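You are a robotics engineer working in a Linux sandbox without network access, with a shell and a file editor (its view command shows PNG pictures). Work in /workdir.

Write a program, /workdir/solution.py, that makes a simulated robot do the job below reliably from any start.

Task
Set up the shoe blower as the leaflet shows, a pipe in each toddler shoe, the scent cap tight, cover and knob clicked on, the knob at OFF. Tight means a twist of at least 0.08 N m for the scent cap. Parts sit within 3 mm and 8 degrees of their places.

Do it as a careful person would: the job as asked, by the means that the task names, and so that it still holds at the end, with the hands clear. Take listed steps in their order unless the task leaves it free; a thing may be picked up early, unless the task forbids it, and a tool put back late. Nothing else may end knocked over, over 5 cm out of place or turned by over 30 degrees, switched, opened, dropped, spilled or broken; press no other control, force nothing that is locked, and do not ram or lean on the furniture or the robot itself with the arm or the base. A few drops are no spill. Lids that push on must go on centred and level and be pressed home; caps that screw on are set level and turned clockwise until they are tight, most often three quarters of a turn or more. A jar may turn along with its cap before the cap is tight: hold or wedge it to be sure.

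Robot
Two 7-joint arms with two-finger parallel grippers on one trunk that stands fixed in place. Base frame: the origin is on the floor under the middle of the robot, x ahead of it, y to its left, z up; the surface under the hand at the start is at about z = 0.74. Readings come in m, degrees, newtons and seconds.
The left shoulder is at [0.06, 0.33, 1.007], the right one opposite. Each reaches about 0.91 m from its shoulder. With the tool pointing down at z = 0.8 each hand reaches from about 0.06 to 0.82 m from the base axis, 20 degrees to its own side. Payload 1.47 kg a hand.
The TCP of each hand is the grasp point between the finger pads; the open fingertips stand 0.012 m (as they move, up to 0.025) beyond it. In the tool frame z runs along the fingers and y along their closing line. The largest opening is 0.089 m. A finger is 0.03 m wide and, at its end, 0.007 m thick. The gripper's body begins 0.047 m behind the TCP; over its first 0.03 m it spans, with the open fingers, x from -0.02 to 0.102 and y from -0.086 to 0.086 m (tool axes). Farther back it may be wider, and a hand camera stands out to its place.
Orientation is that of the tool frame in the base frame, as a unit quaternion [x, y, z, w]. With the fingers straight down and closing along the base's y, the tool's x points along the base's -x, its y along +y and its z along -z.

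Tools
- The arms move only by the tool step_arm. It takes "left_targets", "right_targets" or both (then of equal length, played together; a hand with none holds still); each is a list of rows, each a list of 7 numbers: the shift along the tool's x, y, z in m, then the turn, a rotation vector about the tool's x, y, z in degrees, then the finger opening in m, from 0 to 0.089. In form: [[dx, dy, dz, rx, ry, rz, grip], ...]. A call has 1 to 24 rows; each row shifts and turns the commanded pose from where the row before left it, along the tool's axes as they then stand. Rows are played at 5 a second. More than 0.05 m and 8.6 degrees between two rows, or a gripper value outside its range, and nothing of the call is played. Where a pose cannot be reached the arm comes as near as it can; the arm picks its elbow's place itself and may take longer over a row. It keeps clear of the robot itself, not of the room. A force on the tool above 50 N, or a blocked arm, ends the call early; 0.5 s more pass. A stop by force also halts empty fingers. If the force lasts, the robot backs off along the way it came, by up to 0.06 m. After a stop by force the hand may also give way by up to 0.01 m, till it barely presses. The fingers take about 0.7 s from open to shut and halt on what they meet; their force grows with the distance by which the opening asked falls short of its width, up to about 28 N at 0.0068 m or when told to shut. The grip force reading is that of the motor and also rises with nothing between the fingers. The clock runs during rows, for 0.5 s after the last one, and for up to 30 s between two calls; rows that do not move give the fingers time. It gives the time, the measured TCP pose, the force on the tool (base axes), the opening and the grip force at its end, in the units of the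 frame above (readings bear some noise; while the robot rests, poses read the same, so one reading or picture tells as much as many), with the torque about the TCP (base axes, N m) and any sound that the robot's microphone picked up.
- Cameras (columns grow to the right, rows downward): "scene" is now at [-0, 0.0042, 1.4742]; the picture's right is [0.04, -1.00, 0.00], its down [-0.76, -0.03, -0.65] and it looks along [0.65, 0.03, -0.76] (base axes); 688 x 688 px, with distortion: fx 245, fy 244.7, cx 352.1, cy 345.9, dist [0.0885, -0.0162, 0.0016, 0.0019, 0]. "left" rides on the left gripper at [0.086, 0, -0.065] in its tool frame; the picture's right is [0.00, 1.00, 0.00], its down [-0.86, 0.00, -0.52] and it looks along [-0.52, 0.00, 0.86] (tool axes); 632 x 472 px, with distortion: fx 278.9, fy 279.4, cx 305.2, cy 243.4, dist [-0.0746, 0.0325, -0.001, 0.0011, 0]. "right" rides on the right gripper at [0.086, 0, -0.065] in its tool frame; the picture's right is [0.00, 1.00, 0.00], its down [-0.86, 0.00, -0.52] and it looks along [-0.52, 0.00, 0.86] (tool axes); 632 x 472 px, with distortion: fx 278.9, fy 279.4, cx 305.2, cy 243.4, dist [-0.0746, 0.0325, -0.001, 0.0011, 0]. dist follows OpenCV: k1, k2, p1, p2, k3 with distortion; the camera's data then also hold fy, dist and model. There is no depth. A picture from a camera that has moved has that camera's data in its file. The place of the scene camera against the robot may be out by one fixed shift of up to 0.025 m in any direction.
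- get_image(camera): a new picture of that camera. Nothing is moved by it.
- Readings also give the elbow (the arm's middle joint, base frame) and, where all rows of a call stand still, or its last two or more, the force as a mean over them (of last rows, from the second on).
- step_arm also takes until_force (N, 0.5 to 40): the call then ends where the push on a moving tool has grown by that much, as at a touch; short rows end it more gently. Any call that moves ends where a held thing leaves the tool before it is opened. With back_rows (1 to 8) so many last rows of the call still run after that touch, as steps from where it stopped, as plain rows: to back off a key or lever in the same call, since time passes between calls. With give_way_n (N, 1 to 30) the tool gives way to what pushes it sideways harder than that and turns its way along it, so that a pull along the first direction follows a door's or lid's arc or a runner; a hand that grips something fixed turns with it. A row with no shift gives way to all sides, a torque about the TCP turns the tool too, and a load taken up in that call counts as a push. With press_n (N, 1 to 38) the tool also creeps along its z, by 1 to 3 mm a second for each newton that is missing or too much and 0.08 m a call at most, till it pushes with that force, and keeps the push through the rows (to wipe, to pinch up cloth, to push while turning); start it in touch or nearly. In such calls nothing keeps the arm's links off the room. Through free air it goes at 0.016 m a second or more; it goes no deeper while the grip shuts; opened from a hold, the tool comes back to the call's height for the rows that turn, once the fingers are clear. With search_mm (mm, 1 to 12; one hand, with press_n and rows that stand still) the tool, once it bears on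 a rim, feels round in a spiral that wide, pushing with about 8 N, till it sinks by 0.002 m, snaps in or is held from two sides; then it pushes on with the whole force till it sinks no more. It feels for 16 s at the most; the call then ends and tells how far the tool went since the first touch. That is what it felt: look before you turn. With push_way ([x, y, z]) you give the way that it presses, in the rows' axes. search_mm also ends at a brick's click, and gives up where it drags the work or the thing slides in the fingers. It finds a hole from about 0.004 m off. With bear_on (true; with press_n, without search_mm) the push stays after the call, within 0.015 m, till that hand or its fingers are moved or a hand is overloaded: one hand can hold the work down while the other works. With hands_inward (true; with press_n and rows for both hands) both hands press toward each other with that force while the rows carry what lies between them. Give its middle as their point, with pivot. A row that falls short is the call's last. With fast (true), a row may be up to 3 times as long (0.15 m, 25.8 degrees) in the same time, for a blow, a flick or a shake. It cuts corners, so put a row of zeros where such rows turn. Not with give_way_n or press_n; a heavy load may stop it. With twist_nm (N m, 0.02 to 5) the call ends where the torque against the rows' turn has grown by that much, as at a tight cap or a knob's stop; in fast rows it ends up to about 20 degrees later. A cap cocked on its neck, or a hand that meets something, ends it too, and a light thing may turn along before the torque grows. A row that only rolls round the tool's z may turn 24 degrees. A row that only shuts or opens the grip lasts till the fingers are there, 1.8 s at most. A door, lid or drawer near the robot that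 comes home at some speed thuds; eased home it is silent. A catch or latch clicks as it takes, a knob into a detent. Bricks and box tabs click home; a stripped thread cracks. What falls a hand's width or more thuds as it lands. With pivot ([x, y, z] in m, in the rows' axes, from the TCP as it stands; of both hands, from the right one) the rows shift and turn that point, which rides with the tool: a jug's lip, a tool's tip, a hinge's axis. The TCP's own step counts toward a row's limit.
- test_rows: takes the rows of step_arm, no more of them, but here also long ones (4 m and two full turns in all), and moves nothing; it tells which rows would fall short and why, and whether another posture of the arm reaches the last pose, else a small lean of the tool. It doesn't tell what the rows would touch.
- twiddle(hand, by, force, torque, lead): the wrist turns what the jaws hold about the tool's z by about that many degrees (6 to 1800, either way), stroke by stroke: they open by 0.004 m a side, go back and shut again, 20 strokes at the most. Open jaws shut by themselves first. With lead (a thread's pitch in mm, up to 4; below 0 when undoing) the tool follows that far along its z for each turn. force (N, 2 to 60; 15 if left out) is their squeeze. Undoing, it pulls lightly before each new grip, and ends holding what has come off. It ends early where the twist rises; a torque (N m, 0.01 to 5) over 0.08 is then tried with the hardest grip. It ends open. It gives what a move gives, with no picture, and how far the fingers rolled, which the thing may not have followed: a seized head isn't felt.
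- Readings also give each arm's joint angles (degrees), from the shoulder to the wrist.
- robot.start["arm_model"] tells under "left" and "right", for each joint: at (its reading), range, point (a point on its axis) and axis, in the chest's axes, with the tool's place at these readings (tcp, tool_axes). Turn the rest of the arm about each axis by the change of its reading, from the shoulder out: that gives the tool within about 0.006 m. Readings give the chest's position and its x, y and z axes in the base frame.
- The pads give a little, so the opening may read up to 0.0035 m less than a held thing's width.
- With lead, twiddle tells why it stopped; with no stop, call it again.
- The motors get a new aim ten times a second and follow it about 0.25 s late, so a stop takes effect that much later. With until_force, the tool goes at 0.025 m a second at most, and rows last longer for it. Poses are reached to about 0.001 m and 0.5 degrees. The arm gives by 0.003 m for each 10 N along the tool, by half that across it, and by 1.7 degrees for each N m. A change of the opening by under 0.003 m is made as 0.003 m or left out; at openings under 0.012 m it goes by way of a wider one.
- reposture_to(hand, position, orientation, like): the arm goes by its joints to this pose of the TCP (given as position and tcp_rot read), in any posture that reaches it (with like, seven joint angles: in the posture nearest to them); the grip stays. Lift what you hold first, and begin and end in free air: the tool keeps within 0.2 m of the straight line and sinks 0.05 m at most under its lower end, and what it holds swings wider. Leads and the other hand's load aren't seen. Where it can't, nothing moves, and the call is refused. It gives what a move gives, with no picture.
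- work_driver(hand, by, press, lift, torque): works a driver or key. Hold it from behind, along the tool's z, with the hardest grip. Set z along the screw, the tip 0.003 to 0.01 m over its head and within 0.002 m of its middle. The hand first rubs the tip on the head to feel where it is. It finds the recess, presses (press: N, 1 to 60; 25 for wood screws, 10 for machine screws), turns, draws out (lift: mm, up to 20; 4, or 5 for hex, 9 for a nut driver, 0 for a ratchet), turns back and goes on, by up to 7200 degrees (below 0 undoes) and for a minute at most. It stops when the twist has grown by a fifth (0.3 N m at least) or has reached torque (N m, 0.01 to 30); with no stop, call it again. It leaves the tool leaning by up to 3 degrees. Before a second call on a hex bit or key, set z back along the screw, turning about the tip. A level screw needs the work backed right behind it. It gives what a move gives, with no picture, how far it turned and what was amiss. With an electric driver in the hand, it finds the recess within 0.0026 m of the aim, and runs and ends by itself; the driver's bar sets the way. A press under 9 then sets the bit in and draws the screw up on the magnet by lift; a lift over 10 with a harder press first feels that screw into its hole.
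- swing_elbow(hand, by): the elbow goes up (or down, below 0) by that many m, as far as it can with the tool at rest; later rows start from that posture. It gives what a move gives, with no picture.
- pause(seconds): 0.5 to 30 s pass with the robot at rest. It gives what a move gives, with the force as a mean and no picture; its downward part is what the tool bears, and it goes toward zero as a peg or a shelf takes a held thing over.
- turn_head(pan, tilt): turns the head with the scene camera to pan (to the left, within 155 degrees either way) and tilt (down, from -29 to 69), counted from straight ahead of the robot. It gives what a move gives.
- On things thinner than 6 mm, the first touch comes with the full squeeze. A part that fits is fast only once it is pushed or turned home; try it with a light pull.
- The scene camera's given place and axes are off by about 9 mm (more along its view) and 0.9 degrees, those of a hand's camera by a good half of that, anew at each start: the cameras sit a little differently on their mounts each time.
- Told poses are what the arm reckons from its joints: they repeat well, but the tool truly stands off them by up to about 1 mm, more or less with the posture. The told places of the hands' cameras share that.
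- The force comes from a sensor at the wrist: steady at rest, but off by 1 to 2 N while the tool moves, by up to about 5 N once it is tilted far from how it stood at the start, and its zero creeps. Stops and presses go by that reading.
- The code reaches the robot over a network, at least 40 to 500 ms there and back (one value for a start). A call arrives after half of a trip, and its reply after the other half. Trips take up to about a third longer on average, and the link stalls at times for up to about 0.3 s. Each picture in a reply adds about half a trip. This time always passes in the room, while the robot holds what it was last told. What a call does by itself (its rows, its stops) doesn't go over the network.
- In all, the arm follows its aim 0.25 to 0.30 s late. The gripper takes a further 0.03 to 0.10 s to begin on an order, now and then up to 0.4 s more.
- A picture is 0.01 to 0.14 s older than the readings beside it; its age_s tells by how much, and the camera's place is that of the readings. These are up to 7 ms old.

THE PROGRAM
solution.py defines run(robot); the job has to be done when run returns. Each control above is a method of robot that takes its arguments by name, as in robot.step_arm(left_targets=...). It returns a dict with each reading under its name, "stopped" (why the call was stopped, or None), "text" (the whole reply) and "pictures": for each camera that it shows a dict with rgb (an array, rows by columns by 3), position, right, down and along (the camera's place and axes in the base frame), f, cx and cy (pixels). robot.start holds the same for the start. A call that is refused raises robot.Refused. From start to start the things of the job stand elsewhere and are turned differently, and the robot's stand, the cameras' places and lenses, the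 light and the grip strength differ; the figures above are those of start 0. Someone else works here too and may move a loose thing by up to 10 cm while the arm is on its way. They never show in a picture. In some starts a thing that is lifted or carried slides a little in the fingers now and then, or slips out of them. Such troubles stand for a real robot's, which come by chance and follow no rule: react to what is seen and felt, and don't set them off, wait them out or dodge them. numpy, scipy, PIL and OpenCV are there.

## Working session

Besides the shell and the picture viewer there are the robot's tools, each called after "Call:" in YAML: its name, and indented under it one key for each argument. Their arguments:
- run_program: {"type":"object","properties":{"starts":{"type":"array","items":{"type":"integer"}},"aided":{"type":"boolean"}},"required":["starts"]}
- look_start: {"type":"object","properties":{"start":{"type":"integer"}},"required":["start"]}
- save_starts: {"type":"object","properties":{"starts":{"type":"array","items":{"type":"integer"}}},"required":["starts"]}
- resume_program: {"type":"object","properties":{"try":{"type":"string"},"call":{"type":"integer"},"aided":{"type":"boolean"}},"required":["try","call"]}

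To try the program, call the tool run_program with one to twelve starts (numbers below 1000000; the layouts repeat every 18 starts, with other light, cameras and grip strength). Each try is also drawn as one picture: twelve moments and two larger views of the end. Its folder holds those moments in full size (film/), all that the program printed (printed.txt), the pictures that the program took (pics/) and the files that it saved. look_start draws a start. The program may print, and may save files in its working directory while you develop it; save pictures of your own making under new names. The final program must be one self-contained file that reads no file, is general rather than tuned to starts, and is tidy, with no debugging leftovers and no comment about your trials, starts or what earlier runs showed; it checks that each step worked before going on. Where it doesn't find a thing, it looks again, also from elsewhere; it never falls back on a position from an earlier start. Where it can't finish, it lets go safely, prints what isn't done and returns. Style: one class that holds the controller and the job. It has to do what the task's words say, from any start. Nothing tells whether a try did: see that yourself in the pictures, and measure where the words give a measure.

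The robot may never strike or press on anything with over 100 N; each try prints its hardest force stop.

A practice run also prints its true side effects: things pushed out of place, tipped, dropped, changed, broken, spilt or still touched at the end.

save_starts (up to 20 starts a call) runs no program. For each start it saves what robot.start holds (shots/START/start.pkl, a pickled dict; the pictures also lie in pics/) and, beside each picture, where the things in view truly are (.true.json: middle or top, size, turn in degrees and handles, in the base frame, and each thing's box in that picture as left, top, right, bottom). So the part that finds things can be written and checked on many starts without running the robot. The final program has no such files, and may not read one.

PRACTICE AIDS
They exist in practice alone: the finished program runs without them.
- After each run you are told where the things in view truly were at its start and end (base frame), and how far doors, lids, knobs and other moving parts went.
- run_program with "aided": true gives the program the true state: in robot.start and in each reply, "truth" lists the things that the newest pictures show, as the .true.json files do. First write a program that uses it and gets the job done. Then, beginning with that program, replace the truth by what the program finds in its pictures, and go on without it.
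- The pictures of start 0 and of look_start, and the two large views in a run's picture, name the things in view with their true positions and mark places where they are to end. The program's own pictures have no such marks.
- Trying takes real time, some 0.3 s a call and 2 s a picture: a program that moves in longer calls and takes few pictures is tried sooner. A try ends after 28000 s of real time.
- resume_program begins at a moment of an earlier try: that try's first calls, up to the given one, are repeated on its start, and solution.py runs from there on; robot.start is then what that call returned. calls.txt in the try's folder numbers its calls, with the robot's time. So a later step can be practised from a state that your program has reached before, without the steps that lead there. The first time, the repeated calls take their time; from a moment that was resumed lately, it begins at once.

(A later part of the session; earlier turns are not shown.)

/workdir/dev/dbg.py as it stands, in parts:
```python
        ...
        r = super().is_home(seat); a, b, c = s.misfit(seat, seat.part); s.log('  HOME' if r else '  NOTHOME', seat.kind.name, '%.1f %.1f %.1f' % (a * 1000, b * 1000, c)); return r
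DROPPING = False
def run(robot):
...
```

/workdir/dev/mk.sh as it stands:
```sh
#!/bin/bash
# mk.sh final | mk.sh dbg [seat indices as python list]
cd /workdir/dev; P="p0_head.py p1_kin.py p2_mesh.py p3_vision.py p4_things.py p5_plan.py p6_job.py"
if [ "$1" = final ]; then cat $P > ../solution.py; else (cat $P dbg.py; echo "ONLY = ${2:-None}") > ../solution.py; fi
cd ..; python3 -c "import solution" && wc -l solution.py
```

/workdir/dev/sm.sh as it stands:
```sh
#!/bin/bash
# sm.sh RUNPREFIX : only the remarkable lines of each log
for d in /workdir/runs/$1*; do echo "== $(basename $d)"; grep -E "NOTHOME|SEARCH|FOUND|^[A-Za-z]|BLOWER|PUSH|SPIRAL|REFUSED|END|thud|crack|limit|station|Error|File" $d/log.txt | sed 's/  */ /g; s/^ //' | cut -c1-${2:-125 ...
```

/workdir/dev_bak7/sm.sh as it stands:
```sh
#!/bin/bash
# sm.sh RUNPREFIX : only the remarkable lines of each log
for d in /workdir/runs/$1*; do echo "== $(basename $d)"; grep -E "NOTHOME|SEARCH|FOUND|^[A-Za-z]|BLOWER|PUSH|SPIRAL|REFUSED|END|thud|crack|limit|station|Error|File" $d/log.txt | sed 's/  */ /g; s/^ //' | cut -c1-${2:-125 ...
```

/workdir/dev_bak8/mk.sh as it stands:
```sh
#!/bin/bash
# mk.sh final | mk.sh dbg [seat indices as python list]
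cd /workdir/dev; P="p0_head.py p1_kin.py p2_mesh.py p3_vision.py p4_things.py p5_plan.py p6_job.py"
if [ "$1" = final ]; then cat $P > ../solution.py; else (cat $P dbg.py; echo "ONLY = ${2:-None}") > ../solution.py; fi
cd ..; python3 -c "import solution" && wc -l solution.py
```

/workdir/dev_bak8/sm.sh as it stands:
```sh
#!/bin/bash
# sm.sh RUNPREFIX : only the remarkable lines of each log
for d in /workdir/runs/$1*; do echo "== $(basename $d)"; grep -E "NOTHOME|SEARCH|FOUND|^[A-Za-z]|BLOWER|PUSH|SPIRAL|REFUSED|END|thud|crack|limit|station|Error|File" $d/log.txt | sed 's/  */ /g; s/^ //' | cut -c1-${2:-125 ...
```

```bash
cd /workdir; cat dev/p2_mesh.py dev/p4_things.py; nproc; free -g
```

```text
# ---------------------------------------------------------------- shapes (given in mm, kept in m)

ANY, CREAM, WHITE, BLACK, SLATE, GREY, ORANGE, GREEN, RED, BLUE, AZURE, PINK, SKY = range(13)
# For each paint, against the blower's cream: log red/green, log blue/green, their play, the least and most log light.
PALETTE = np.array([
    (0.0, 0.0, 99.0, -9.0, 9.0), (-0.01, 0.01, 0.035, -1.0, 0.4), (-0.02, 0.03, 0.09, -0.6, 0.4), (-0.04, 0.06, 0.06, -3.0, -1.05),
    (-0.03, 0.09, 0.04, -3.0, -0.7), (-0.08, 0.1, 0.035, -1.15, -0.2), (0.29, -0.52, 0.13, -1.3, 0.3), (-0.5, -0.2, 0.12, -1.4, 0.0),
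    (0.75, -0.02, 0.18, -1.1, 0.2), (-0.45, 0.5, 0.13, -1.1, 0.2), (-0.39, 0.32, 0.08, -1.0, 0.1), (0.4, 0.01, 0.13, -0.6, 0.3),
    (-0.29, 0.29, 0.08, -0.25, 0.4)], np.float32)


def spread_along(starts, ends, spacing):
    """Evenly spaced points on many segments, with the segment that each belongs to."""
    counts = np.ceil(np.linalg.norm(ends - starts, axis=1) / spacing - 1e-6).astype(int)
    owner = np.repeat(np.arange(len(counts)), counts)
    share = (np.arange(len(owner)) - np.repeat(np.cumsum(counts) - counts, counts) + 0.5) / counts[owner]
    return starts[owner] + share[:, None] * (ends - starts)[owner], owner


def loft(rings, paints, spacing=3 * MM):
    """A surface through closed rings: triangles, samples of its edges and samples of its skin."""
    rings = np.asarray(rings, float) * MM
    ahead = np.roll(rings, -1, 1)
    a, b, c, d = rings[:-1], ahead[:-1], ahead[1:], rings[1:]
    normals = unit(np.cross(c - a, d - b) * 1e6)
    paints = np.asarray(paints)
    paints = np.broadcast_to(paints[:, None] if paints.ndim == 1 else paints, a.shape[:2])
    padded, painted = np.concatenate([normals[:1], normals, normals[-1:]]), np.pad(paints, ((1, 1), (0, 0)))
    border = np.zeros(rings.shape[:2], bool)
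    border[[0, -1]] = True

    def both(around, lengthwise):
        return np.concatenate([x.reshape((-1,) + x.shape[2:]) for x in (around, lengthwise)])

    starts, ends = both(rings, d), both(ahead, a)
    sides = np.stack([both(padded[1:], normals), both(padded[:-1], np.roll(normals, 1, 1))], 1)
    coats = np.stack([both(painted[1:], paints), both(painted[:-1], np.roll(paints, 1, 1))], 1)
    sharp = (np.sum(sides[:, 0] * sides[:, 1], 1) < 0.75) | (coats[:, 0] != coats[:, 1]) | both(border, np.zeros(paints.shape, bool))
    points, edge = spread_along(starts, ends, spacing)
    length = np.linalg.norm(ends - starts, axis=1)[edge] / np.bincount(edge)[edge]

    triangles = np.concatenate([np.stack(t, 2).reshape(-1, 3, 3) for t in ((a, b, c), (a, c, d))])
    area = np.linalg.norm(np.cross(triangles[:, 1] - triangles[:, 0], triangles[:, 2] - triangles[:, 0]), axis=1) / 2
    count = int(np.ceil(area.sum() / spacing ** 2))
    face = np.searchsorted(np.cumsum(area), (np.arange(count) + 0.5) / count * area.sum())
    u, v = np.sqrt((np.arange(count) * 0.7548777 + 0.5) % 1), (np.arange(count) * 0.5698403 + 0.5) % 1
    skin = np.einsum("kn,nkj->nj", [1 - u, u * (1 - v), u * v], triangles[face])
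    quad = face % paints.size
    return Record(triangles=triangles[area > 1e-10], points=points, tangents=unit(ends - starts)[edge], sides=sides[edge],
                  coats=coats[edge], sharp=sharp[edge], length=length,
                  skin=skin, normals=normals.reshape(-1, 3)[quad], paints=paints.ravel()[quad])


def joined(*meshes):
    return Record(**{key: np.concatenate([vars(mesh)[key] for mesh in meshes]) for key in vars(meshes[0])})


def around(mesh, point, radius):
    """A mesh with only its edges and its skin near a point."""
    edge, skin = (np.linalg.norm(points - point, axis=1) < radius for points in (mesh.points, mesh.skin))
    return Record(**{key: vars(mesh)[key][edge] for key in ("points", "tangents", "sides", "coats", "sharp", "length")},
                  **{key: vars(mesh)[key][skin] for key in ("skin", "normals", "paints")}, triangles=mesh.triangles)


def circle(radius, z=0.0, at=(0.0, 0.0), corners=28):
    angle = np.arange(corners) * 2 * np.pi / corners
    return np.column_stack([at[0] + radius * np.cos(angle), at[1] + radius * np.sin(angle), np.full(corners, z)])


def oblong(half_x, half_y, z, at=(0.0, 0.0)):
    return [[at[0] + i * half_x, at[1] + j * half_y, z] for i, j in ((1, -1), (1, 1), (-1, 1), (-1, -1))]


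def lathe(profile, paints, at=(0.0, 0.0)):
    return loft([circle(radius, z, at) for radius, z in profile], paints)


def casing(profile, paints, at=(0.0, 0.0), spacing=3 * MM):
    return loft([oblong(half_x, half_y, z, at) for half_x, half_y, z in profile], paints, spacing)


def block(low, high, paint=ANY, spacing=3 * MM):
    (x, y, _), at = np.abs(np.subtract(high, low)) / 2, np.add(high, low) / 2
    return casing([(0, 0, low[2]), (x, y, low[2]), (x, y, high[2]), (0, 0, high[2])], paint, at, spacing)


def stroke(corners, z, width, paint):
    """A printed closed line."""
    corners = np.asarray(corners, float)
    normal = unit(np.roll(corners, -1, 0) - corners) @ [[0, -1], [1, 0]]
    before = np.roll(normal, 1, 0)
    mitre = (normal + before) / (1 + np.sum(normal * before, 1))[:, None] * width / 2
    return loft([np.column_stack([corners + side * mitre, np.full(len(corners), z)]) for side in (1, -1)], paint)


def mirrored(half):
    """A smooth closed curve from points on its left half."""
    ring = np.r_[half, np.multiply(half[-2:0:-1], (1, -1, 1))][::-1]
    between = (9 * (ring + np.roll(ring, -1, 0)) - np.roll(ring, 1, 0) - np.roll(ring, -2, 0)) / 16
    return np.roll(np.stack([ring, between], 1).reshape(-1, 3), 2, 0)


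def cord(path, radius, paint):
    """A thin tube along a path that runs nearly level."""
    side = unit(np.cross(UP, np.gradient(path, axis=0)))
    ring = circle(radius, corners=10)
    return loft(path[:, None] + ring[:, :1] * side[:, None] + ring[:, 1:2] * UP, paint, 4 * MM)

# ---------------------------------------------------------------- the blower and its parts

SPIGOTS, CUPS = (150, 55, -55, -150), (0, -58, -116, -174)
NECK, SHAFT, SLOT = (62, -20), (62, -140), (62, 125)
DECK, SHOE_X = 45, -123
TABLE, MAT = 0.74, 6 * MM
SUPPORTS = (TABLE, TABLE + 8 * MM)


def blower_mesh():
    rounding = [(55.2 + 4.7 * np.cos(a), 205.1 + 4.7 * np.cos(a), 40.3 + 4.7 * np.sin(a)) for a in np.radians([0, 30, 60, 90])]
    body = casing([(59.9, 209.8, 6), *rounding, (0, 0, DECK)], CREAM, (31.4, 0), 6 * MM)
    spigots = [lathe([(10.85, DECK), (10.85, 62.4), (9.5, 64.7), (0, 64.7)], BLACK, (0, y)) for y in SPIGOTS]
    neck = lathe([(16.45, DECK), (16.45, 70.7), (12.45, 70.7), (12.45, DECK)], BLACK, NECK)
    slot = casing([(10.8, 43.7, DECK), (10.8, 43.7, 72), (7.6, 40.5, 72), (7.6, 40.5, DECK)], BLACK, SLOT)
    side = [(-41.4, 0), (-45.1, 16.8), (-65.3, 26), (-105.9, 26), (-154, 33.6), (-190.9, 27.3), (-204.8, 0)]
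    sole = np.array(side + [(x, -y) for x, y in side[-2:0:-1]])
    outlines = [stroke(sole + (0, y), 6.4, 4.1, PINK if y > 0 else SKY) for y in SPIGOTS]
    return joined(body, neck, slot, *spigots, *outlines)


def reach_of(opening):
    """How far the finger tips stand beyond the tool's centre."""
    return np.sqrt(0.055 ** 2 - (opening / 2 - 0.0085) ** 2) - 0.0297


def hand_blocks(opening):
    """The fingers, their links and the gripper's body as boxes in the tool frame."""
    half, end = opening / 2 / MM, reach_of(opening) / MM
    finger = ((15, 0, 7, 0, 42), (10, 7, 13, 12, 42), (15, -2, 20, 36, 56), (17, 0, 32, 49, 75),
              (15, 25, 42 - 0.11 * half, 57 + 0.18 * half, 85), (12, 25, 52 - 0.22 * half, 65 + 0.3 * half, 100))
    boxes = [((-x, side * (half + inner), end - back), (x, side * (half + outer), end - front))
             for side in (1, -1) for x, inner, outer, front, back in finger]
    return np.sort(boxes + [((-37, -52, -160), (37, 52, -47))], axis=1)


def tips_mesh(opening):
    """The finger tips as the hand's camera sees them against the room."""
    half, end = opening / 2 / MM, reach_of(opening) / MM
    mesh = joined(*[loft([oblong(x, y, end - back, (0, side * (half + out)))
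                          for x, y, out, back in ((10.4, 7, 4.9, 36), (14.55, 3.85, 3.7, 1.6), (0, 0, 3.7, 1.6))], BLACK)
                    for side in (1, -1)])
    mesh.sharp[:] = False
    return mesh


def pipe_mesh():
    """A U of tube: its bar runs from the origin along -x, the plug stands below the origin and the nozzle below the far end."""
    plug = [(np.eye(4), radius, z) for radius, z in ((0, -41.5), (10.7, -41.5), (10.7, -25), (13.9, -25), (13.9, -20), (10.5, -20))]
    bends = [(shift(x, 0, -15) @ spin(1, -first - angle) @ shift(15, 0, 0), 10.5, 0)
             for x, first in ((-15, 0), (-70, 90)) for angle in range(0, 91, 15)]
    nozzle = [(shift(-85, 0, 0) @ spin(1, 180), radius, z) for radius, z in ((10.5, 35.5), (10.5, 43), (7.3, 49.5), (5.9, 71), (0, 71))]
    rings = [apply(frame, circle(radius, z, corners=20)) for frame, radius, z in plug + bends + nozzle]
    return loft(rings, [GREY] * (len(rings) - 5) + [ORANGE] * 4)


def shoe_mesh(paint):
    """A shoe with its toe toward +x."""
    rings = np.array([mirrored(np.column_stack(ring)) for ring in (
        ((-77.5, -72, -53.5, -28, -2, 28, 55, 73, 77.5), (0, 13, 18.5, 21, 24.5, 28, 22, 9, 0), [0] * 9),
        ((-78.5, -73.5, -53.5, -28, -2, 28, 56, 75, 78), (0, 13.5, 20, 20, 23.5, 27.5, 24, 11, 0), (8.5, 8, 8, 10, 10, 10, 9, 10, 10)),
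        ((-76, -70.5, -54, -30, -4, 26, 51, 70, 73), (0, 12.5, 19.5, 21, 22.5, 26, 21.5, 10.5, 0), (28, 28, 26, 28, 28, 24, 21, 20, 19)),
        ((-73, -68, -54, -34, -10, 8, 22, 31, 33), (0, 12, 17, 17, 16, 14.5, 11, 6, 0), (48, 47, 44, 44, 46, 43, 39, 38, 38)),
        ((-71, -67, -54, -33.5, -14, -12, -16, -18, -19), (0, 12, 18.5, 19, 13, 14, 10, 5.5, 0), (53, 53, 49, 46, 52, 55, 57.5, 59.5, 60)))])
    body = loft([rings[0] * (1, 0, 1), *rings, rings[-1] * (0.5, 0, 0) + (-20, 0, 25)], [ANY, WHITE, paint, paint, paint, ANY], 4 * MM)
    body.sharp = (body.coats[:, 0] != body.coats[:, 1]) & ((body.points[:, 2] < 0.03) | (body.points[:, 0] > -0.02))
    return joined(body, cord(np.roll(rings[-1], 8, 0)[:17], 2.3, WHITE))


def filter_mesh():
    profile = ((0, 0, -6.8), (34.7, 17.6, -6.8), (39.9, 22.4, -6.8), (39.9, 22.4, 6.8), (34.7, 17.6, 6.8), (0, 0, 6.8))
    return loft([np.roll(oblong(*ring), 1, 1) for ring in profile], [WHITE, AZURE, AZURE, AZURE, WHITE])


def make_kind(name, mesh, count=1, paint=ANY, anchors=((0, 0, 0),), radius=12, leans=((0, 0), (90, 0)), period=180, least=0.3,
              lookalikes=(np.eye(4),), marks=()):
    """A kind of part and how to find it.

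    anchors are points amid the paint that it is sought by, leans are turns about x and y that it may rest at, and
    marks (light points, dark points, their normal, their contrast) tell its lookalike poses apart.
    """
    headings = spin(2, np.arange(0, period, 15))[:, None]
    rests = np.array([np.concatenate(headings @ spin(0, x) @ spin(1, y) @ shift(np.multiply(anchors, -MM))) for x, y in leans])
    corners = mesh.triangles.reshape(-1, 3)
    ways = np.array([way for way in product((-1, -0.4, 0, 0.4, 1), repeat=3) if any(way)])
    return Record(name=name, mesh=mesh, count=count, paint=paint, radius=radius * MM, rests=rests, least=least,
                  lookalikes=np.array(lookalikes), hull=corners[np.unique(np.argmax(corners @ ways.T, 0))], tree=cKDTree(mesh.skin),
                  marks=[(np.multiply(light, MM), np.multiply(dark, MM), normal, contrast) for light, dark, normal, contrast in marks])


def lattice(xs, ys, zs):
    return np.array(list(product(xs, ys, zs)), float)


BLOWER = make_kind("blower", blower_mesh())
CARTRIDGE = make_kind("cartridge", lathe([(0, -21), (10.75, -21), (11.85, -18), (11.85, 18), (10.75, 21), (0, 21)], GREEN), 1, GREEN,
                      lattice([0], [0], [-8, 0, 8]), least=0.35)
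FILTER = make_kind("filter", filter_mesh(), 1, AZURE, lattice([0], range(-32, 33, 16), [14]), leans=((0, 0), (0, 90), (0, -90)), least=0.25)
KNOB = make_kind("knob", lathe([(0, -9.7), (15.8, -9.7), (15.8, 5), (14.85, 9.9), (0, 9.9)], RED), 1, RED, period=360,
                 lookalikes=np.concatenate(spin(0, [0, 180])[:, None] @ spin(2, np.arange(0, 360, 1.5))),
                 marks=[(lattice(range(4, 14), (-0.7, 0, 0.7), [10.5]), lattice(range(4, 12), (-6, 6), [9.9]), UP, 0.2)])
CAP = make_kind("cap", lathe([(0, -15), (20, -15), (20, 15), (0, 15)], GREEN), 1, GREEN, radius=18, least=0.35,
                lookalikes=spin(0, [0, 180]), marks=[(circle(18.7, -15), circle(13, -15), -UP, 0.15)])
COVER = make_kind("cover", block((-13.9, -46.9, -14.5), (13.9, 46.9, 14.5), SLATE), 1, SLATE, lattice([0], range(-32, 33, 16), [0]), 16,
                  leans=[(0, 0)], least=0.4, lookalikes=spin(1, [0, 90, 180, 270]),
                  marks=[(lattice((-5, 0, 5), np.arange(-31.5, 32, 7), [14.5]), lattice((-5, 0, 5), range(-35, 36, 7), [14.5]), UP, 0.06),
                         (np.zeros((0, 3)), lattice((-5, 0, 5), range(-35, 36, 7), [-14.5]), -UP, 0.6)])
RISER = make_kind("riser", lathe([(11.2, -25), (15, -25), (15, 25), (11.2, 25), (11.2, -25)], [CREAM, CREAM, CREAM, ANY]), 4, CREAM,
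                  lattice([0], [0], [-8, 0, 8]), 15, least=0.4)
RED_SHOE, BLUE_SHOE = (make_kind(name, shoe_mesh(paint), 2, paint, lattice((0, 15, 30, 45), [0], [27]), 28,
                                 ((0, 0), (90, 0), (-90, 0)), 360, 0.23) for name, paint in (("red shoe", RED), ("blue shoe", BLUE)))
PIPE = make_kind("pipe", pipe_mesh(), 4, ORANGE, [(-85, 0, -52)], 9, list(product((0, -30, 30, -60, 60, -90, 90), (0, 20, -20))), 360)
TRAY = make_kind("tray", joined(block((-299.3, -199.7, 0), (29.2, 29, 8), ANY, 5 * MM),
                                *[lathe([(15, 8), (15, 45), (11.5, 45), (11.5, 8)], [GREY, GREY, ANY], (0, y)) for y in CUPS]))
SHOES = (RED_SHOE, BLUE_SHOE)
PARTS = (*SHOES, RISER, FILTER, CAP, CARTRIDGE, KNOB, PIPE, COVER)


def spot_blower(view):
    """The blower's rough pose, from the pink and blue outlines on its mat, and how well they match."""
    def sharpened(warmth):
        return (gaussian_filter(warmth, 1.6) - gaussian_filter(warmth, 5)).astype(np.float32)

    cell, half, mesh = 3 * MM, 80, BLOWER.mesh
    grid = np.stack(np.meshgrid(np.arange(0.1, 1.1, cell), np.arange(-0.7, 0.7, cell), [TABLE + MAT], indexing="ij"), -1)[:, :, 0]
    pixels, depth = project(view, grid)
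    tone = lookup(view.tone, pixels)
    warmth = sharpened(np.clip(tone[..., 0] - tone[..., 1], -0.4, 0.4) * lookup(view.clear, pixels) * (depth > 0.05))
    energy = cv2.matchTemplate(warmth ** 2, np.ones((2 * half + 1,) * 2, np.float32), cv2.TM_CCORR)
    printed, best = np.isin(mesh.paints, (PINK, SKY)), (-1.0, None)
    for yaw in range(-60, 61, 3):
        frame = spin(2, yaw) @ shift(-SHOE_X * MM, 0, 0)
        row, column = np.rint(apply(frame, mesh.skin[printed])[:, :2] / cell + half).astype(int).T
        pattern = np.zeros((2 * half + 1,) * 2)
        pattern[row, column] = np.where(mesh.paints[printed] == PINK, 1, -1)
        pattern = sharpened(pattern)
        matches = cv2.matchTemplate(warmth, pattern / np.linalg.norm(pattern), cv2.TM_CCORR) / np.sqrt(energy + 0.013)
        _, match, _, (column, row) = cv2.minMaxLoc(matches)
        if match > best[0]:
            best = (match, shift(*grid[row + half, column + half, :2], TABLE) @ frame)
    return best


def spot_tray(views, things):
    """The tray, from the pipes that still stand in its cups; a list of one or none."""
    screens, tries = screens_of(things), []
    standing = [thing.pose for thing in things if thing.kind is PIPE and tilt_of(thing.pose) < 5]
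    for pipe, y in product(standing[:2], CUPS):
        pose = shift(*pipe[:2, 3], TABLE) @ spin(2, yaw_of(pipe)) @ shift(0, -y * MM, 0)
        pose = fit(TRAY.mesh, pose, views, screens, SLID, (6.0, 3.0, 1.5))
        tries.append(Record(kind=TRAY, pose=pose, score=agreement(TRAY.mesh, pose, views, screens)))
    return sorted((tray for tray in tries if tray.score > TRAY.least), key=lambda tray: -tray.score)[:1]


def deck_colour(views, pose):
    """The colour of the blower's top, which serves as white."""
    points, colours = apply(pose, lattice((22, 28, 34, 40), range(-195, 196, 10), [DECK]) * MM), []
    for view in views:
        pixels, depth = project(view, points)
        colours.append(lookup(view.rgb, pixels)[lookup(view.clear, pixels) & (depth > 0.05)])
    return np.percentile(np.concatenate(colours), 65, axis=0)


def calibrate(views, errors, pose, blurs, screens=()):
    """Finds a camera's errors (of its place and lens), and where the blower stands, from its edges and the finger tips'."""
    doubt = np.r_[[10 * MM] * 3, [0.012] * 3, 0.01, 0.01, 2.5, 2.5, 0.05, 0.05, 0.1 * MM, 2e-4, 2e-4, 0.01]
    first, values = shift(*pose[:2, 3], TABLE) @ spin(2, yaw_of(pose)), np.r_[errors, np.zeros(6)]
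    for blur in blurs:
        pose, rows = first @ twist(values[10:]), []
        for view in views:
            correct(view, values[:10])
            bare = Record(**{**vars(view), "hand": view.hand[:0]})
            lines = [(outline(view, BLOWER.mesh, pose, screens), 1)]
            lines += [(outline(bare, tips_mesh(view.opening), view.tool), 0)] * (blur < 5)
            for line, fixed in lines:
                if len(line.weight):
                    motion = np.c_[-motion_across(view, line, view.pose[:3, 3]) @ np.kron(np.eye(2), view.pose[:3, :3]),
                                   (line.pixels - view.centre) * line.across, line.across,
                                   motion_across(view, line, pose[:3, 3]) @ np.kron(np.eye(2), pose[:3, :3]) * fixed]
                    rows.append((motion, line.weight, *colour_steps(view, line, int(2.5 * blur) + 1)))
        values += step_toward(rows, blur, doubt, values)
    return values[:10], first @ twist(values[10:])
2
               total        used        free      shared  buff/cache   available
Mem:               3           0           3           0           0           3
Swap:              0           0           0
```

Call:
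run_program:
  starts: [76,77,78,80,84,88]
  aided: true

```text
start 76: the program ran to its end; ended at 1694 s after 1078 calls; force stops 0; side effects: none; picture: runs/021_start76/film.png
truly, at the start (base frame, m): riser tube middle [0.603, -0.105, 0.773], turned -90.0 degrees; air pipe middle [0.709, -0.105, 0.789], turned -90.0 degrees; riser tube middle [0.603, -0.163, 0.773], turned -90.0 degrees; air pipe middle [0.709, -0.163, 0.789], turned -90.0 degrees; riser tube middle [0.603, -0.221, 0.773], turned -90.0 degrees; air pipe middle [0.709, -0.221, 0.789], turned -90.0 degrees; riser tube middle [0.603, -0.279, 0.773], turned -90.0 degrees; air pipe middle [0.709, -0.279, 0.789], turned -90.0 degrees; air filter middle [0.543, -0.242, 0.77], turned -90.0 degrees; scent cartridge middle [0.54, -0.105, 0.769], turned -90.0 degrees; red toddler shoe middle [0.503, 0.504, 0.778], turned -87.0 degrees; red toddler shoe middle [0.683, 0.501, 0.778], turned -93.0 degrees; blue toddler shoe middle [0.593, 0.51, 0.778], turned -94.0 degrees; blue toddler shoe middle [0.775, 0.597, 0.778], turned 98.0 degrees; filter cover middle [0.399, -0.227, 0.754], turned 3.0 degrees; scent cap middle [0.483, -0.121, 0.763], turned 162.0 degrees
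truly, at the end (base frame, m): riser tube middle [0.661, 0.318, 0.811], turned 5.0 degrees; air pipe middle [0.619, 0.319, 0.824], turned -90.0 degrees; riser tube middle [0.661, 0.223, 0.811], turned -112.0 degrees; air pipe middle [0.619, 0.113, 0.825], turned -89.0 degrees; riser tube middle [0.661, 0.113, 0.811], turned -78.0 degrees; air pipe middle [0.619, 0.017, 0.824], turned -89.0 degrees; riser tube middle [0.661, 0.018, 0.811], turned -65.0 degrees; air pipe middle [0.619, 0.223, 0.825], turned -90.0 degrees; red toddler shoe middle [0.539, 0.318, 0.776], turned -180.0 degrees; red toddler shoe middle [0.539, 0.223, 0.776], turned 180.0 degrees; blue toddler shoe middle [0.539, 0.018, 0.776], turned -180.0 degrees; blue toddler shoe middle [0.538, 0.114, 0.776], turned 180.0 degrees; filter cover middle [0.724, 0.293, 0.819], turned -90.0 degrees; scent cap middle [0.724, 0.148, 0.816], turned 48.0 degrees; timer knob middle [0.724, 0.028, 0.796], turned -90.0 degrees; folded grey shorts middle [0.374, -0.628, 0.764], turned -89.0 degrees

start 77: the program ran to its end; ended at 1553 s after 1040 calls; force stops 0; side effects: none; picture: runs/021_start77/film.png
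truly, at the start (base frame, m): riser tube middle [0.603, -0.155, 0.773], turned -90.0 degrees; air pipe middle [0.709, -0.155, 0.789], turned -90.0 degrees; riser tube middle [0.603, -0.213, 0.773], turned -90.0 degrees; air pipe middle [0.709, -0.213, 0.789], turned -90.0 degrees; riser tube middle [0.603, -0.271, 0.773], turned -90.0 degrees; air pipe middle [0.709, -0.271, 0.789], turned -90.0 degrees; riser tube middle [0.603, -0.329, 0.773], turned -90.0 degrees; air pipe middle [0.709, -0.329, 0.789], turned -90.0 degrees; air filter middle [0.543, -0.292, 0.77], turned -90.0 degrees; scent cartridge middle [0.54, -0.155, 0.769], turned -90.0 degrees; red toddler shoe middle [0.474, 0.441, 0.778], turned -80.0 degrees; red toddler shoe middle [0.637, 0.544, 0.778], turned 100.0 degrees; blue toddler shoe middle [0.563, 0.458, 0.778], turned -87.0 degrees; blue toddler shoe middle [0.742, 0.477, 0.778], turned -79.0 degrees; filter cover middle [0.285, -0.228, 0.754], turned -150.0 degrees; scent cap middle [0.439, -0.202, 0.76], turned -51.0 degrees
truly, at the end (base frame, m): riser tube middle [0.66, 0.268, 0.811], turned -127.0 degrees; air pipe middle [0.618, 0.269, 0.824], turned -91.0 degrees; riser tube middle [0.66, 0.173, 0.811], turned -92.0 degrees; air pipe middle [0.618, -0.032, 0.824], turned -89.0 degrees; riser tube middle [0.661, 0.063, 0.811], turned -107.0 degrees; air pipe middle [0.619, 0.064, 0.825], turned -90.0 degrees; riser tube middle [0.661, -0.032, 0.811], turned -61.0 degrees; air pipe middle [0.618, 0.173, 0.824], turned -90.0 degrees; red toddler shoe middle [0.539, 0.173, 0.776], turned 180.0 degrees; red toddler shoe middle [0.539, 0.269, 0.776], turned -180.0 degrees; blue toddler shoe middle [0.538, -0.032, 0.776], turned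 180.0 degrees; blue toddler shoe middle [0.538, 0.063, 0.776], turned -179.0 degrees; filter cover middle [0.724, 0.243, 0.819], turned 90.0 degrees; scent cap middle [0.724, 0.098, 0.816], turned -80.0 degrees; timer knob middle [0.724, -0.022, 0.796], turned -91.0 degrees; folded grey shorts middle [0.374, -0.678, 0.764], turned -89.0 degrees

start 78: the program ran to its end; ended at 1607 s after 1061 calls; force stops 0; side effects: none; picture: runs/021_start78/film.png
truly, at the start (base frame, m): riser tube middle [0.603, -0.155, 0.773], turned -90.0 degrees; air pipe middle [0.709, -0.155, 0.789], turned -90.0 degrees; riser tube middle [0.603, -0.213, 0.773], turned -90.0 degrees; air pipe middle [0.709, -0.213, 0.789], turned -90.0 degrees; riser tube middle [0.603, -0.271, 0.773], turned -90.0 degrees; air pipe middle [0.709, -0.271, 0.789], turned -90.0 degrees; riser tube middle [0.603, -0.329, 0.773], turned -90.0 degrees; air pipe middle [0.709, -0.329, 0.789], turned -90.0 degrees; air filter middle [0.511, -0.306, 0.77], turned 97.0 degrees; scent cartridge middle [0.556, -0.159, 0.769], turned -152.0 degrees; red toddler shoe middle [0.445, 0.471, 0.778], turned 122.0 degrees; red toddler shoe middle [0.659, 0.466, 0.778], turned -88.0 degrees; blue toddler shoe middle [0.569, 0.468, 0.778], turned -89.0 degrees; blue toddler shoe middle [0.763, 0.537, 0.778], turned 95.0 degrees; filter cover middle [0.395, -0.276, 0.754], turned 84.0 degrees; scent cap middle [0.48, -0.19, 0.763], turned 90.0 degrees
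truly, at the end (base frame, m): riser tube middle [0.661, 0.268, 0.811], turned -128.0 degrees; air pipe middle [0.619, 0.27, 0.824], turned -92.0 degrees; riser tube middle [0.661, 0.174, 0.811], turned -82.0 degrees; air pipe middle [0.618, -0.032, 0.824], turned -90.0 degrees; riser tube middle [0.661, -0.032, 0.811], turned -119.0 degrees; air pipe middle [0.619, 0.063, 0.824], turned -90.0 degrees; riser tube middle [0.661, 0.064, 0.811], turned -113.0 degrees; air pipe middle [0.619, 0.173, 0.825], turned -89.0 degrees; red toddler shoe middle [0.539, 0.174, 0.776], turned 180.0 degrees; red toddler shoe middle [0.539, 0.268, 0.776], turned 180.0 degrees; blue toddler shoe middle [0.539, -0.031, 0.776], turned 180.0 degrees; blue toddler shoe middle [0.538, 0.064, 0.776], turned 180.0 degrees; filter cover middle [0.724, 0.243, 0.819], turned 90.0 degrees; scent cap middle [0.724, 0.098, 0.816], turned 39.0 degrees; timer knob middle [0.724, -0.022, 0.796], turned -90.0 degrees; folded grey shorts middle [0.374, -0.678, 0.764], turned -89.0 degrees

start 80: the program ran to its end; ended at 1423 s after 1158 calls; force stops 0; side effects: none; picture: runs/021_start80/film.png
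truly, at the start (base frame, m): riser tube middle [0.653, -0.155, 0.773], turned -90.0 degrees; air pipe middle [0.759, -0.155, 0.789], turned -90.0 degrees; riser tube middle [0.653, -0.213, 0.773], turned -90.0 degrees; air pipe middle [0.759, -0.213, 0.789], turned -90.0 degrees; riser tube middle [0.653, -0.271, 0.773], turned -90.0 degrees; air pipe middle [0.759, -0.271, 0.789], turned -90.0 degrees; riser tube middle [0.653, -0.329, 0.773], turned -90.0 degrees; air pipe middle [0.759, -0.329, 0.789], turned -90.0 degrees; air filter middle [0.593, -0.292, 0.77], turned -90.0 degrees; scent cartridge middle [0.59, -0.155, 0.769], turned -90.0 degrees; red toddler shoe middle [0.554, 0.44, 0.778], turned -84.0 degrees; red toddler shoe middle [0.734, 0.445, 0.778], turned -90.0 degrees; blue toddler shoe middle [0.644, 0.451, 0.778], turned -91.0 degrees; blue toddler shoe middle [0.852, 0.503, 0.778], turned 46.0 degrees; filter cover middle [0.53, -0.292, 0.762], turned -90.0 degrees; scent cap middle [0.531, -0.137, 0.763], turned 156.0 degrees
truly, at the end (base frame, m): riser tube middle [0.711, 0.268, 0.811], turned -82.0 degrees; air pipe middle [0.669, 0.268, 0.824], turned -89.0 degrees; riser tube middle [0.711, 0.173, 0.811], turned -69.0 degrees; air pipe middle [0.669, -0.031, 0.824], turned -90.0 degrees; riser tube middle [0.711, -0.031, 0.811], turned -113.0 degrees; air pipe middle [0.669, 0.063, 0.825], turned -90.0 degrees; riser tube middle [0.711, 0.063, 0.811], turned -99.0 degrees; air pipe middle [0.669, 0.172, 0.825], turned -89.0 degrees; red toddler shoe middle [0.59, 0.269, 0.776], turned -180.0 degrees; red toddler shoe middle [0.588, 0.173, 0.776], turned -180.0 degrees; blue toddler shoe middle [0.588, -0.032, 0.776], turned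 -180.0 degrees; blue toddler shoe middle [0.589, 0.063, 0.776], turned 180.0 degrees; filter cover middle [0.774, 0.243, 0.819], turned -90.0 degrees; scent cap middle [0.774, 0.098, 0.816], turned 12.0 degrees; timer knob middle [0.774, -0.022, 0.796], turned -88.0 degrees; folded grey shorts middle [0.424, -0.678, 0.764], turned -89.0 degrees

start 84: the program ran to its end; ended at 1582 s after 1131 calls; force stops 0; side effects: none; picture: runs/021_start84/film.png
truly, at the start (base frame, m): riser tube middle [0.597, -0.186, 0.773], turned -167.0 degrees; air pipe middle [0.709, -0.204, 0.789], turned -89.0 degrees; riser tube middle [0.603, -0.263, 0.773], turned -90.0 degrees; air pipe middle [0.768, -0.242, 0.769], turned -73.0 degrees; riser tube middle [0.57, -0.323, 0.773], turned -158.0 degrees; air pipe middle [0.709, -0.321, 0.789], turned -90.0 degrees; riser tube middle [0.603, -0.379, 0.773], turned -90.0 degrees; air pipe middle [0.709, -0.379, 0.789], turned -90.0 degrees; air filter middle [0.518, -0.373, 0.77], turned -90.0 degrees; scent cartridge middle [0.54, -0.205, 0.769], turned -90.0 degrees; red toddler shoe middle [0.462, 0.42, 0.778], turned -144.0 degrees; red toddler shoe middle [0.673, 0.498, 0.778], turned 95.0 degrees; blue toddler shoe middle [0.589, 0.417, 0.778], turned -91.0 degrees; blue toddler shoe middle [0.821, 0.455, 0.777], turned 169.0 degrees; filter cover middle [0.48, -0.342, 0.762], turned -90.0 degrees; scent cap middle [0.457, -0.214, 0.763], turned -143.0 degrees
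truly, at the end (base frame, m): riser tube middle [0.661, 0.218, 0.811], turned 141.0 degrees; air pipe middle [0.619, 0.012, 0.824], turned -88.0 degrees; riser tube middle [0.661, 0.123, 0.811], turned -156.0 degrees; air pipe middle [0.619, -0.08, 0.824], turned -92.0 degrees; riser tube middle [0.661, 0.014, 0.811], turned -176.0 degrees; air pipe middle [0.619, 0.123, 0.825], turned -90.0 degrees; riser tube middle [0.661, -0.081, 0.811], turned -174.0 degrees; air pipe middle [0.619, 0.218, 0.825], turned -90.0 degrees; red toddler shoe middle [0.539, 0.218, 0.776], turned 180.0 degrees; red toddler shoe middle [0.538, 0.123, 0.776], turned -180.0 degrees; blue toddler shoe middle [0.54, -0.082, 0.776], turned -180.0 degrees; blue toddler shoe middle [0.539, 0.013, 0.776], turned 180.0 degrees; filter cover middle [0.724, 0.193, 0.819], turned -90.0 degrees; scent cap middle [0.724, 0.048, 0.816], turned 158.0 degrees; timer knob middle [0.724, -0.072, 0.796], turned -89.0 degrees; draining board middle [0.634, 0.415, 0.744], turned -88.0 degrees

start 88: the program ran to its end; ended at 1609 s after 1213 calls; force stops 0; side effects: none; picture: runs/021_start88/film.png
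truly, at the start (base frame, m): riser tube middle [0.603, -0.205, 0.773], turned -90.0 degrees; air pipe middle [0.709, -0.205, 0.789], turned -90.0 degrees; riser tube middle [0.603, -0.263, 0.773], turned -90.0 degrees; air pipe middle [0.709, -0.263, 0.789], turned -90.0 degrees; riser tube middle [0.595, -0.326, 0.773], turned -30.0 degrees; air pipe middle [0.709, -0.321, 0.789], turned -90.0 degrees; riser tube middle [0.603, -0.379, 0.773], turned -90.0 degrees; air pipe middle [0.709, -0.379, 0.789], turned -90.0 degrees; air filter middle [0.543, -0.342, 0.77], turned -90.0 degrees; scent cartridge middle [0.539, -0.186, 0.769], turned -67.0 degrees; red toddler shoe middle [0.502, 0.409, 0.778], turned -85.0 degrees; red toddler shoe middle [0.682, 0.412, 0.778], turned -91.0 degrees; blue toddler shoe middle [0.592, 0.419, 0.778], turned -92.0 degrees; blue toddler shoe middle [0.798, 0.417, 0.778], turned 77.0 degrees; filter cover middle [0.48, -0.342, 0.762], turned -90.0 degrees; scent cap middle [0.473, -0.211, 0.763], turned -73.0 degrees
truly, at the end (base frame, m): riser tube middle [0.661, 0.218, 0.811], turned -121.0 degrees; air pipe middle [0.619, -0.081, 0.824], turned -90.0 degrees; riser tube middle [0.661, -0.081, 0.811], turned 95.0 degrees; air pipe middle [0.619, 0.014, 0.825], turned -91.0 degrees; riser tube middle [0.661, 0.123, 0.811], turned -73.0 degrees; air pipe middle [0.619, 0.123, 0.825], turned -90.0 degrees; riser tube middle [0.661, 0.013, 0.811], turned -70.0 degrees; air pipe middle [0.618, 0.219, 0.824], turned -91.0 degrees; red toddler shoe middle [0.539, 0.217, 0.776], turned 180.0 degrees; red toddler shoe middle [0.538, 0.123, 0.776], turned -180.0 degrees; blue toddler shoe middle [0.539, -0.081, 0.776], turned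 180.0 degrees; blue toddler shoe middle [0.539, 0.014, 0.776], turned 180.0 degrees; filter cover middle [0.724, 0.193, 0.819], turned -90.0 degrees; scent cap middle [0.724, 0.048, 0.816], turned -115.0 degrees; timer knob middle [0.724, -0.072, 0.796], turned -90.0 degrees; draining board middle [0.637, 0.415, 0.744], turned -89.0 degrees
```

```bash
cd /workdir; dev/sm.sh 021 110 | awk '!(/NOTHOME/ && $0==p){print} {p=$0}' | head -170
```

```text
== 021_start76
252 137 NOTHOME filter 0.8 2.0 0.3
252 137 PUSH filter
451 268 NOTHOME cap 0.3 5.8 0.0
riser: it isn't where it was
731 432 SEARCH riser (-59.5 -272.8 33.0)
755 443 FOUND (-146.0 -316.3 33.0) t0 0.59 T(-0.6 -0.0 0.0) t0/0 p55
755 443 NOTHOME riser 488.7 -37.0 0.0
The shoe blower is set up.
1693 1078 END cpu 85 mem 322
== 021_start77
150 67 SPIRAL [[-0.0005, -0.0001, -0.0147]]
309 177 SPIRAL [[-0.0011, 0.0004, 0.0001]]
334 193 NOTHOME knob 0.6 1.5 3.0
334 193 PUSH knob
461 275 NOTHOME cap 0.2 5.7 0.1
The shoe blower is set up.
1553 1040 END cpu 80 mem 324
== 021_start78
cartridge: it isn't where it was
96 37 SEARCH cartridge (-105.6 -277.7 29.0)
122 48 FOUND (-136.3 -280.6 29.0) t0 0.68 T(-0.6 0.4 0.0) t0/0 p13
122 48 NOTHOME cartridge 327.5 -37.3 0.0
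345 196 SPIRAL [[-0.0002, 0.0006, -0.0001]]
440 259 NOTHOME cap 0.2 5.6 0.1
1192 771 NOTHOME blue shoe 2.7 0.0 0.7
1515 1002 SPIRAL [[-0.0009, -0.0023, -0.0181]]
The shoe blower is set up.
1607 1061 END cpu 84 mem 323
== 021_start80
132 67 SPIRAL [[-0.0014, -0.0001, -0.0106]]
154 83 PLAN filter R 7.2 w13 (-120.8 -408.5 30.4) l0>-87 h-89 -> station (-300.0 -119.0 22.4) l0>149 h150 cpu0
200 123 NOTHOME filter 436.4 -45.0 59.5
378 270 NOTHOME cap 0.1 5.4 0.0
933 745 PLAN blue shoe L 7.8 w44 (139.8 383.0 12.9) l39>41 h-132 -> station (-340.0 -119.0 0.0) l44>180 h0 cpu
988 792 NOTHOME blue shoe 229.0 -6.0 0.0
1294 1057 NOTHOME red shoe 0.9 1.6 0.7
1327 1083 NOTHOME red shoe 0.9 1.6 0.7
The shoe blower is set up.
1423 1158 END cpu 95 mem 322
== 021_start84
137 65 SPIRAL [[0.0001, -0.0003, -0.0073]]
166 83 PLAN filter R 7.0 w79 (-143.9 -440.5 30.4) l0>179 h179 -> station (-300.0 -69.1 22.4) l0>-150 h-150 cpu
215 124 NOTHOME filter 410.2 -45.0 30.2
293 181 NOTHOME filter 1.7 2.1 4.2
293 181 PUSH filter
484 313 NOTHOME cap 0.2 5.3 0.0
666 427 SPIRAL [[-0.0003, 0.0012, -0.0063]]
riser: it isn't where it was
702 449 SEARCH riser (-64.3 -257.6 33.0)
717 459 FOUND (-119.9 -282.4 33.0) t0 0.53 T(0.4 0.7 0.0) t0/0 p61
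717 459 NOTHOME riser 448.7 -37.0 0.0
1207 849 NOTHOME blue shoe 2.0 0.0 0.5
The shoe blower is set up.
1581 1131 END cpu 86 mem 320
== 021_start88
124 65 SPIRAL [[0.0007, 0.0003, -0.0058]]
148 81 PLAN filter R 7.0 w13 (-119.7 -409.9 30.4) l0>89 h90 -> station (-300.0 -68.3 22.4) l0>-60 h-60 cpu0
194 119 NOTHOME filter 409.9 -45.0 30.4
267 177 NOTHOME filter 0.5 1.7 0.3
267 177 PUSH filter
388 263 NOTHOME knob 0.3 1.2 6.0
454 318 NOTHOME knob 0.6 1.7 0.0
454 318 PUSH knob
563 392 NOTHOME cap 0.1 5.5 0.1
891 619 SPIRAL [[-0.001, -0.0001, 0.0]]
1159 840 NOTHOME blue shoe 5.0 0.0 1.1
1272 940 REFUSED reposture_to it found no way there; nothing moved
1273 941 REFUSED reposture_to it found no way there; nothing moved
The shoe blower is set up.
1609 1211 END cpu 88 mem 326
```

View /workdir/runs/021_start84/film.png

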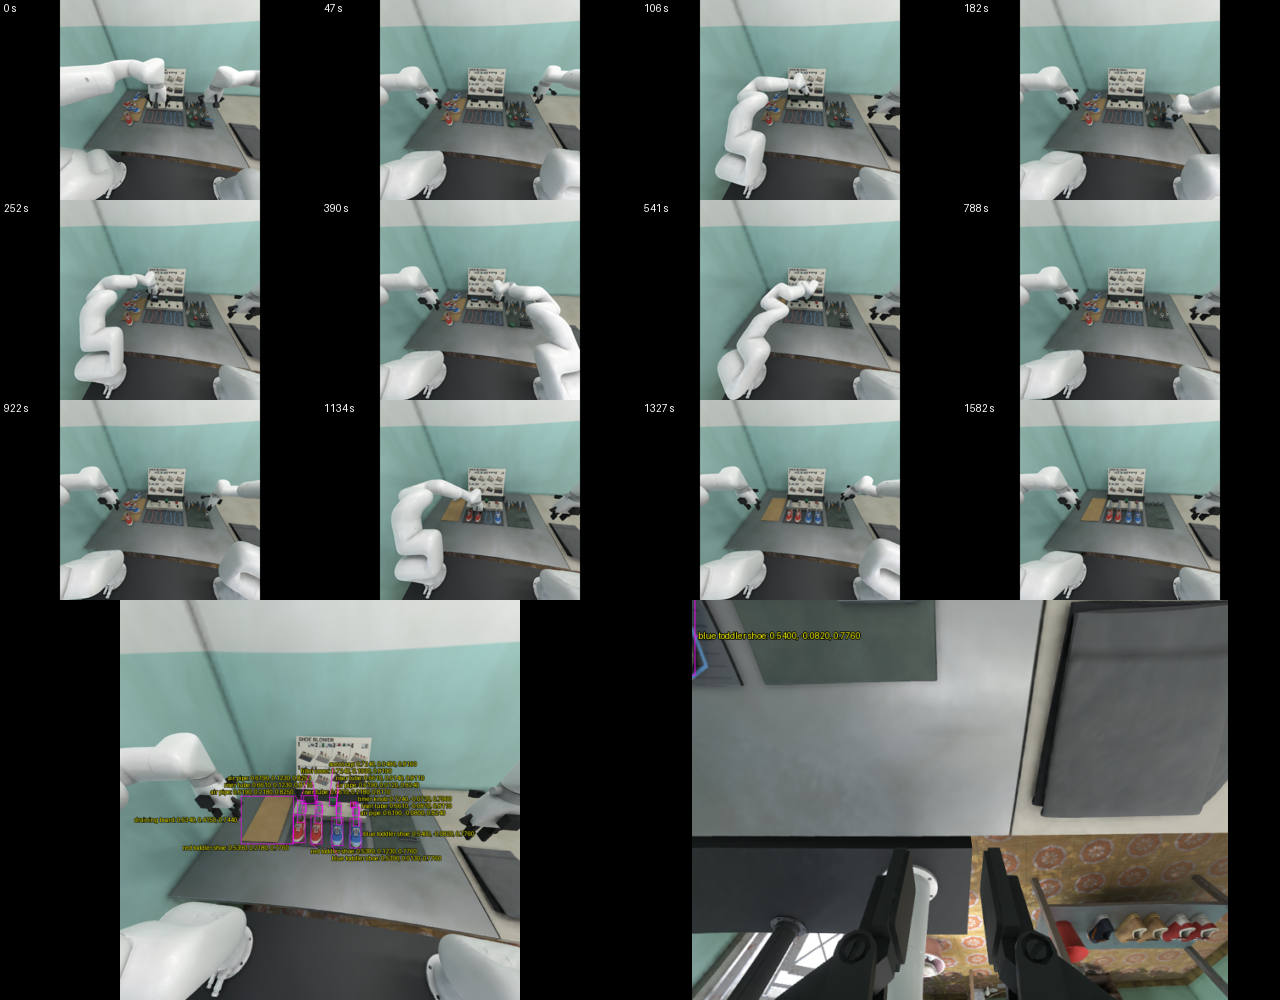

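```bash
cd /workdir; sed -i 's/^DROPPING = False/DROPPING = True/' dev/dbg.py; dev/mk.sh dbg; sed -i 's/^DROPPING = True/DROPPING = False/' dev/dbg.py; grep -n "^DROPPING" solution.py dev/dbg.py
```

```text
1954 solution.py
solution.py:1945:DROPPING = True
dev/dbg.py:107:DROPPING = False
```

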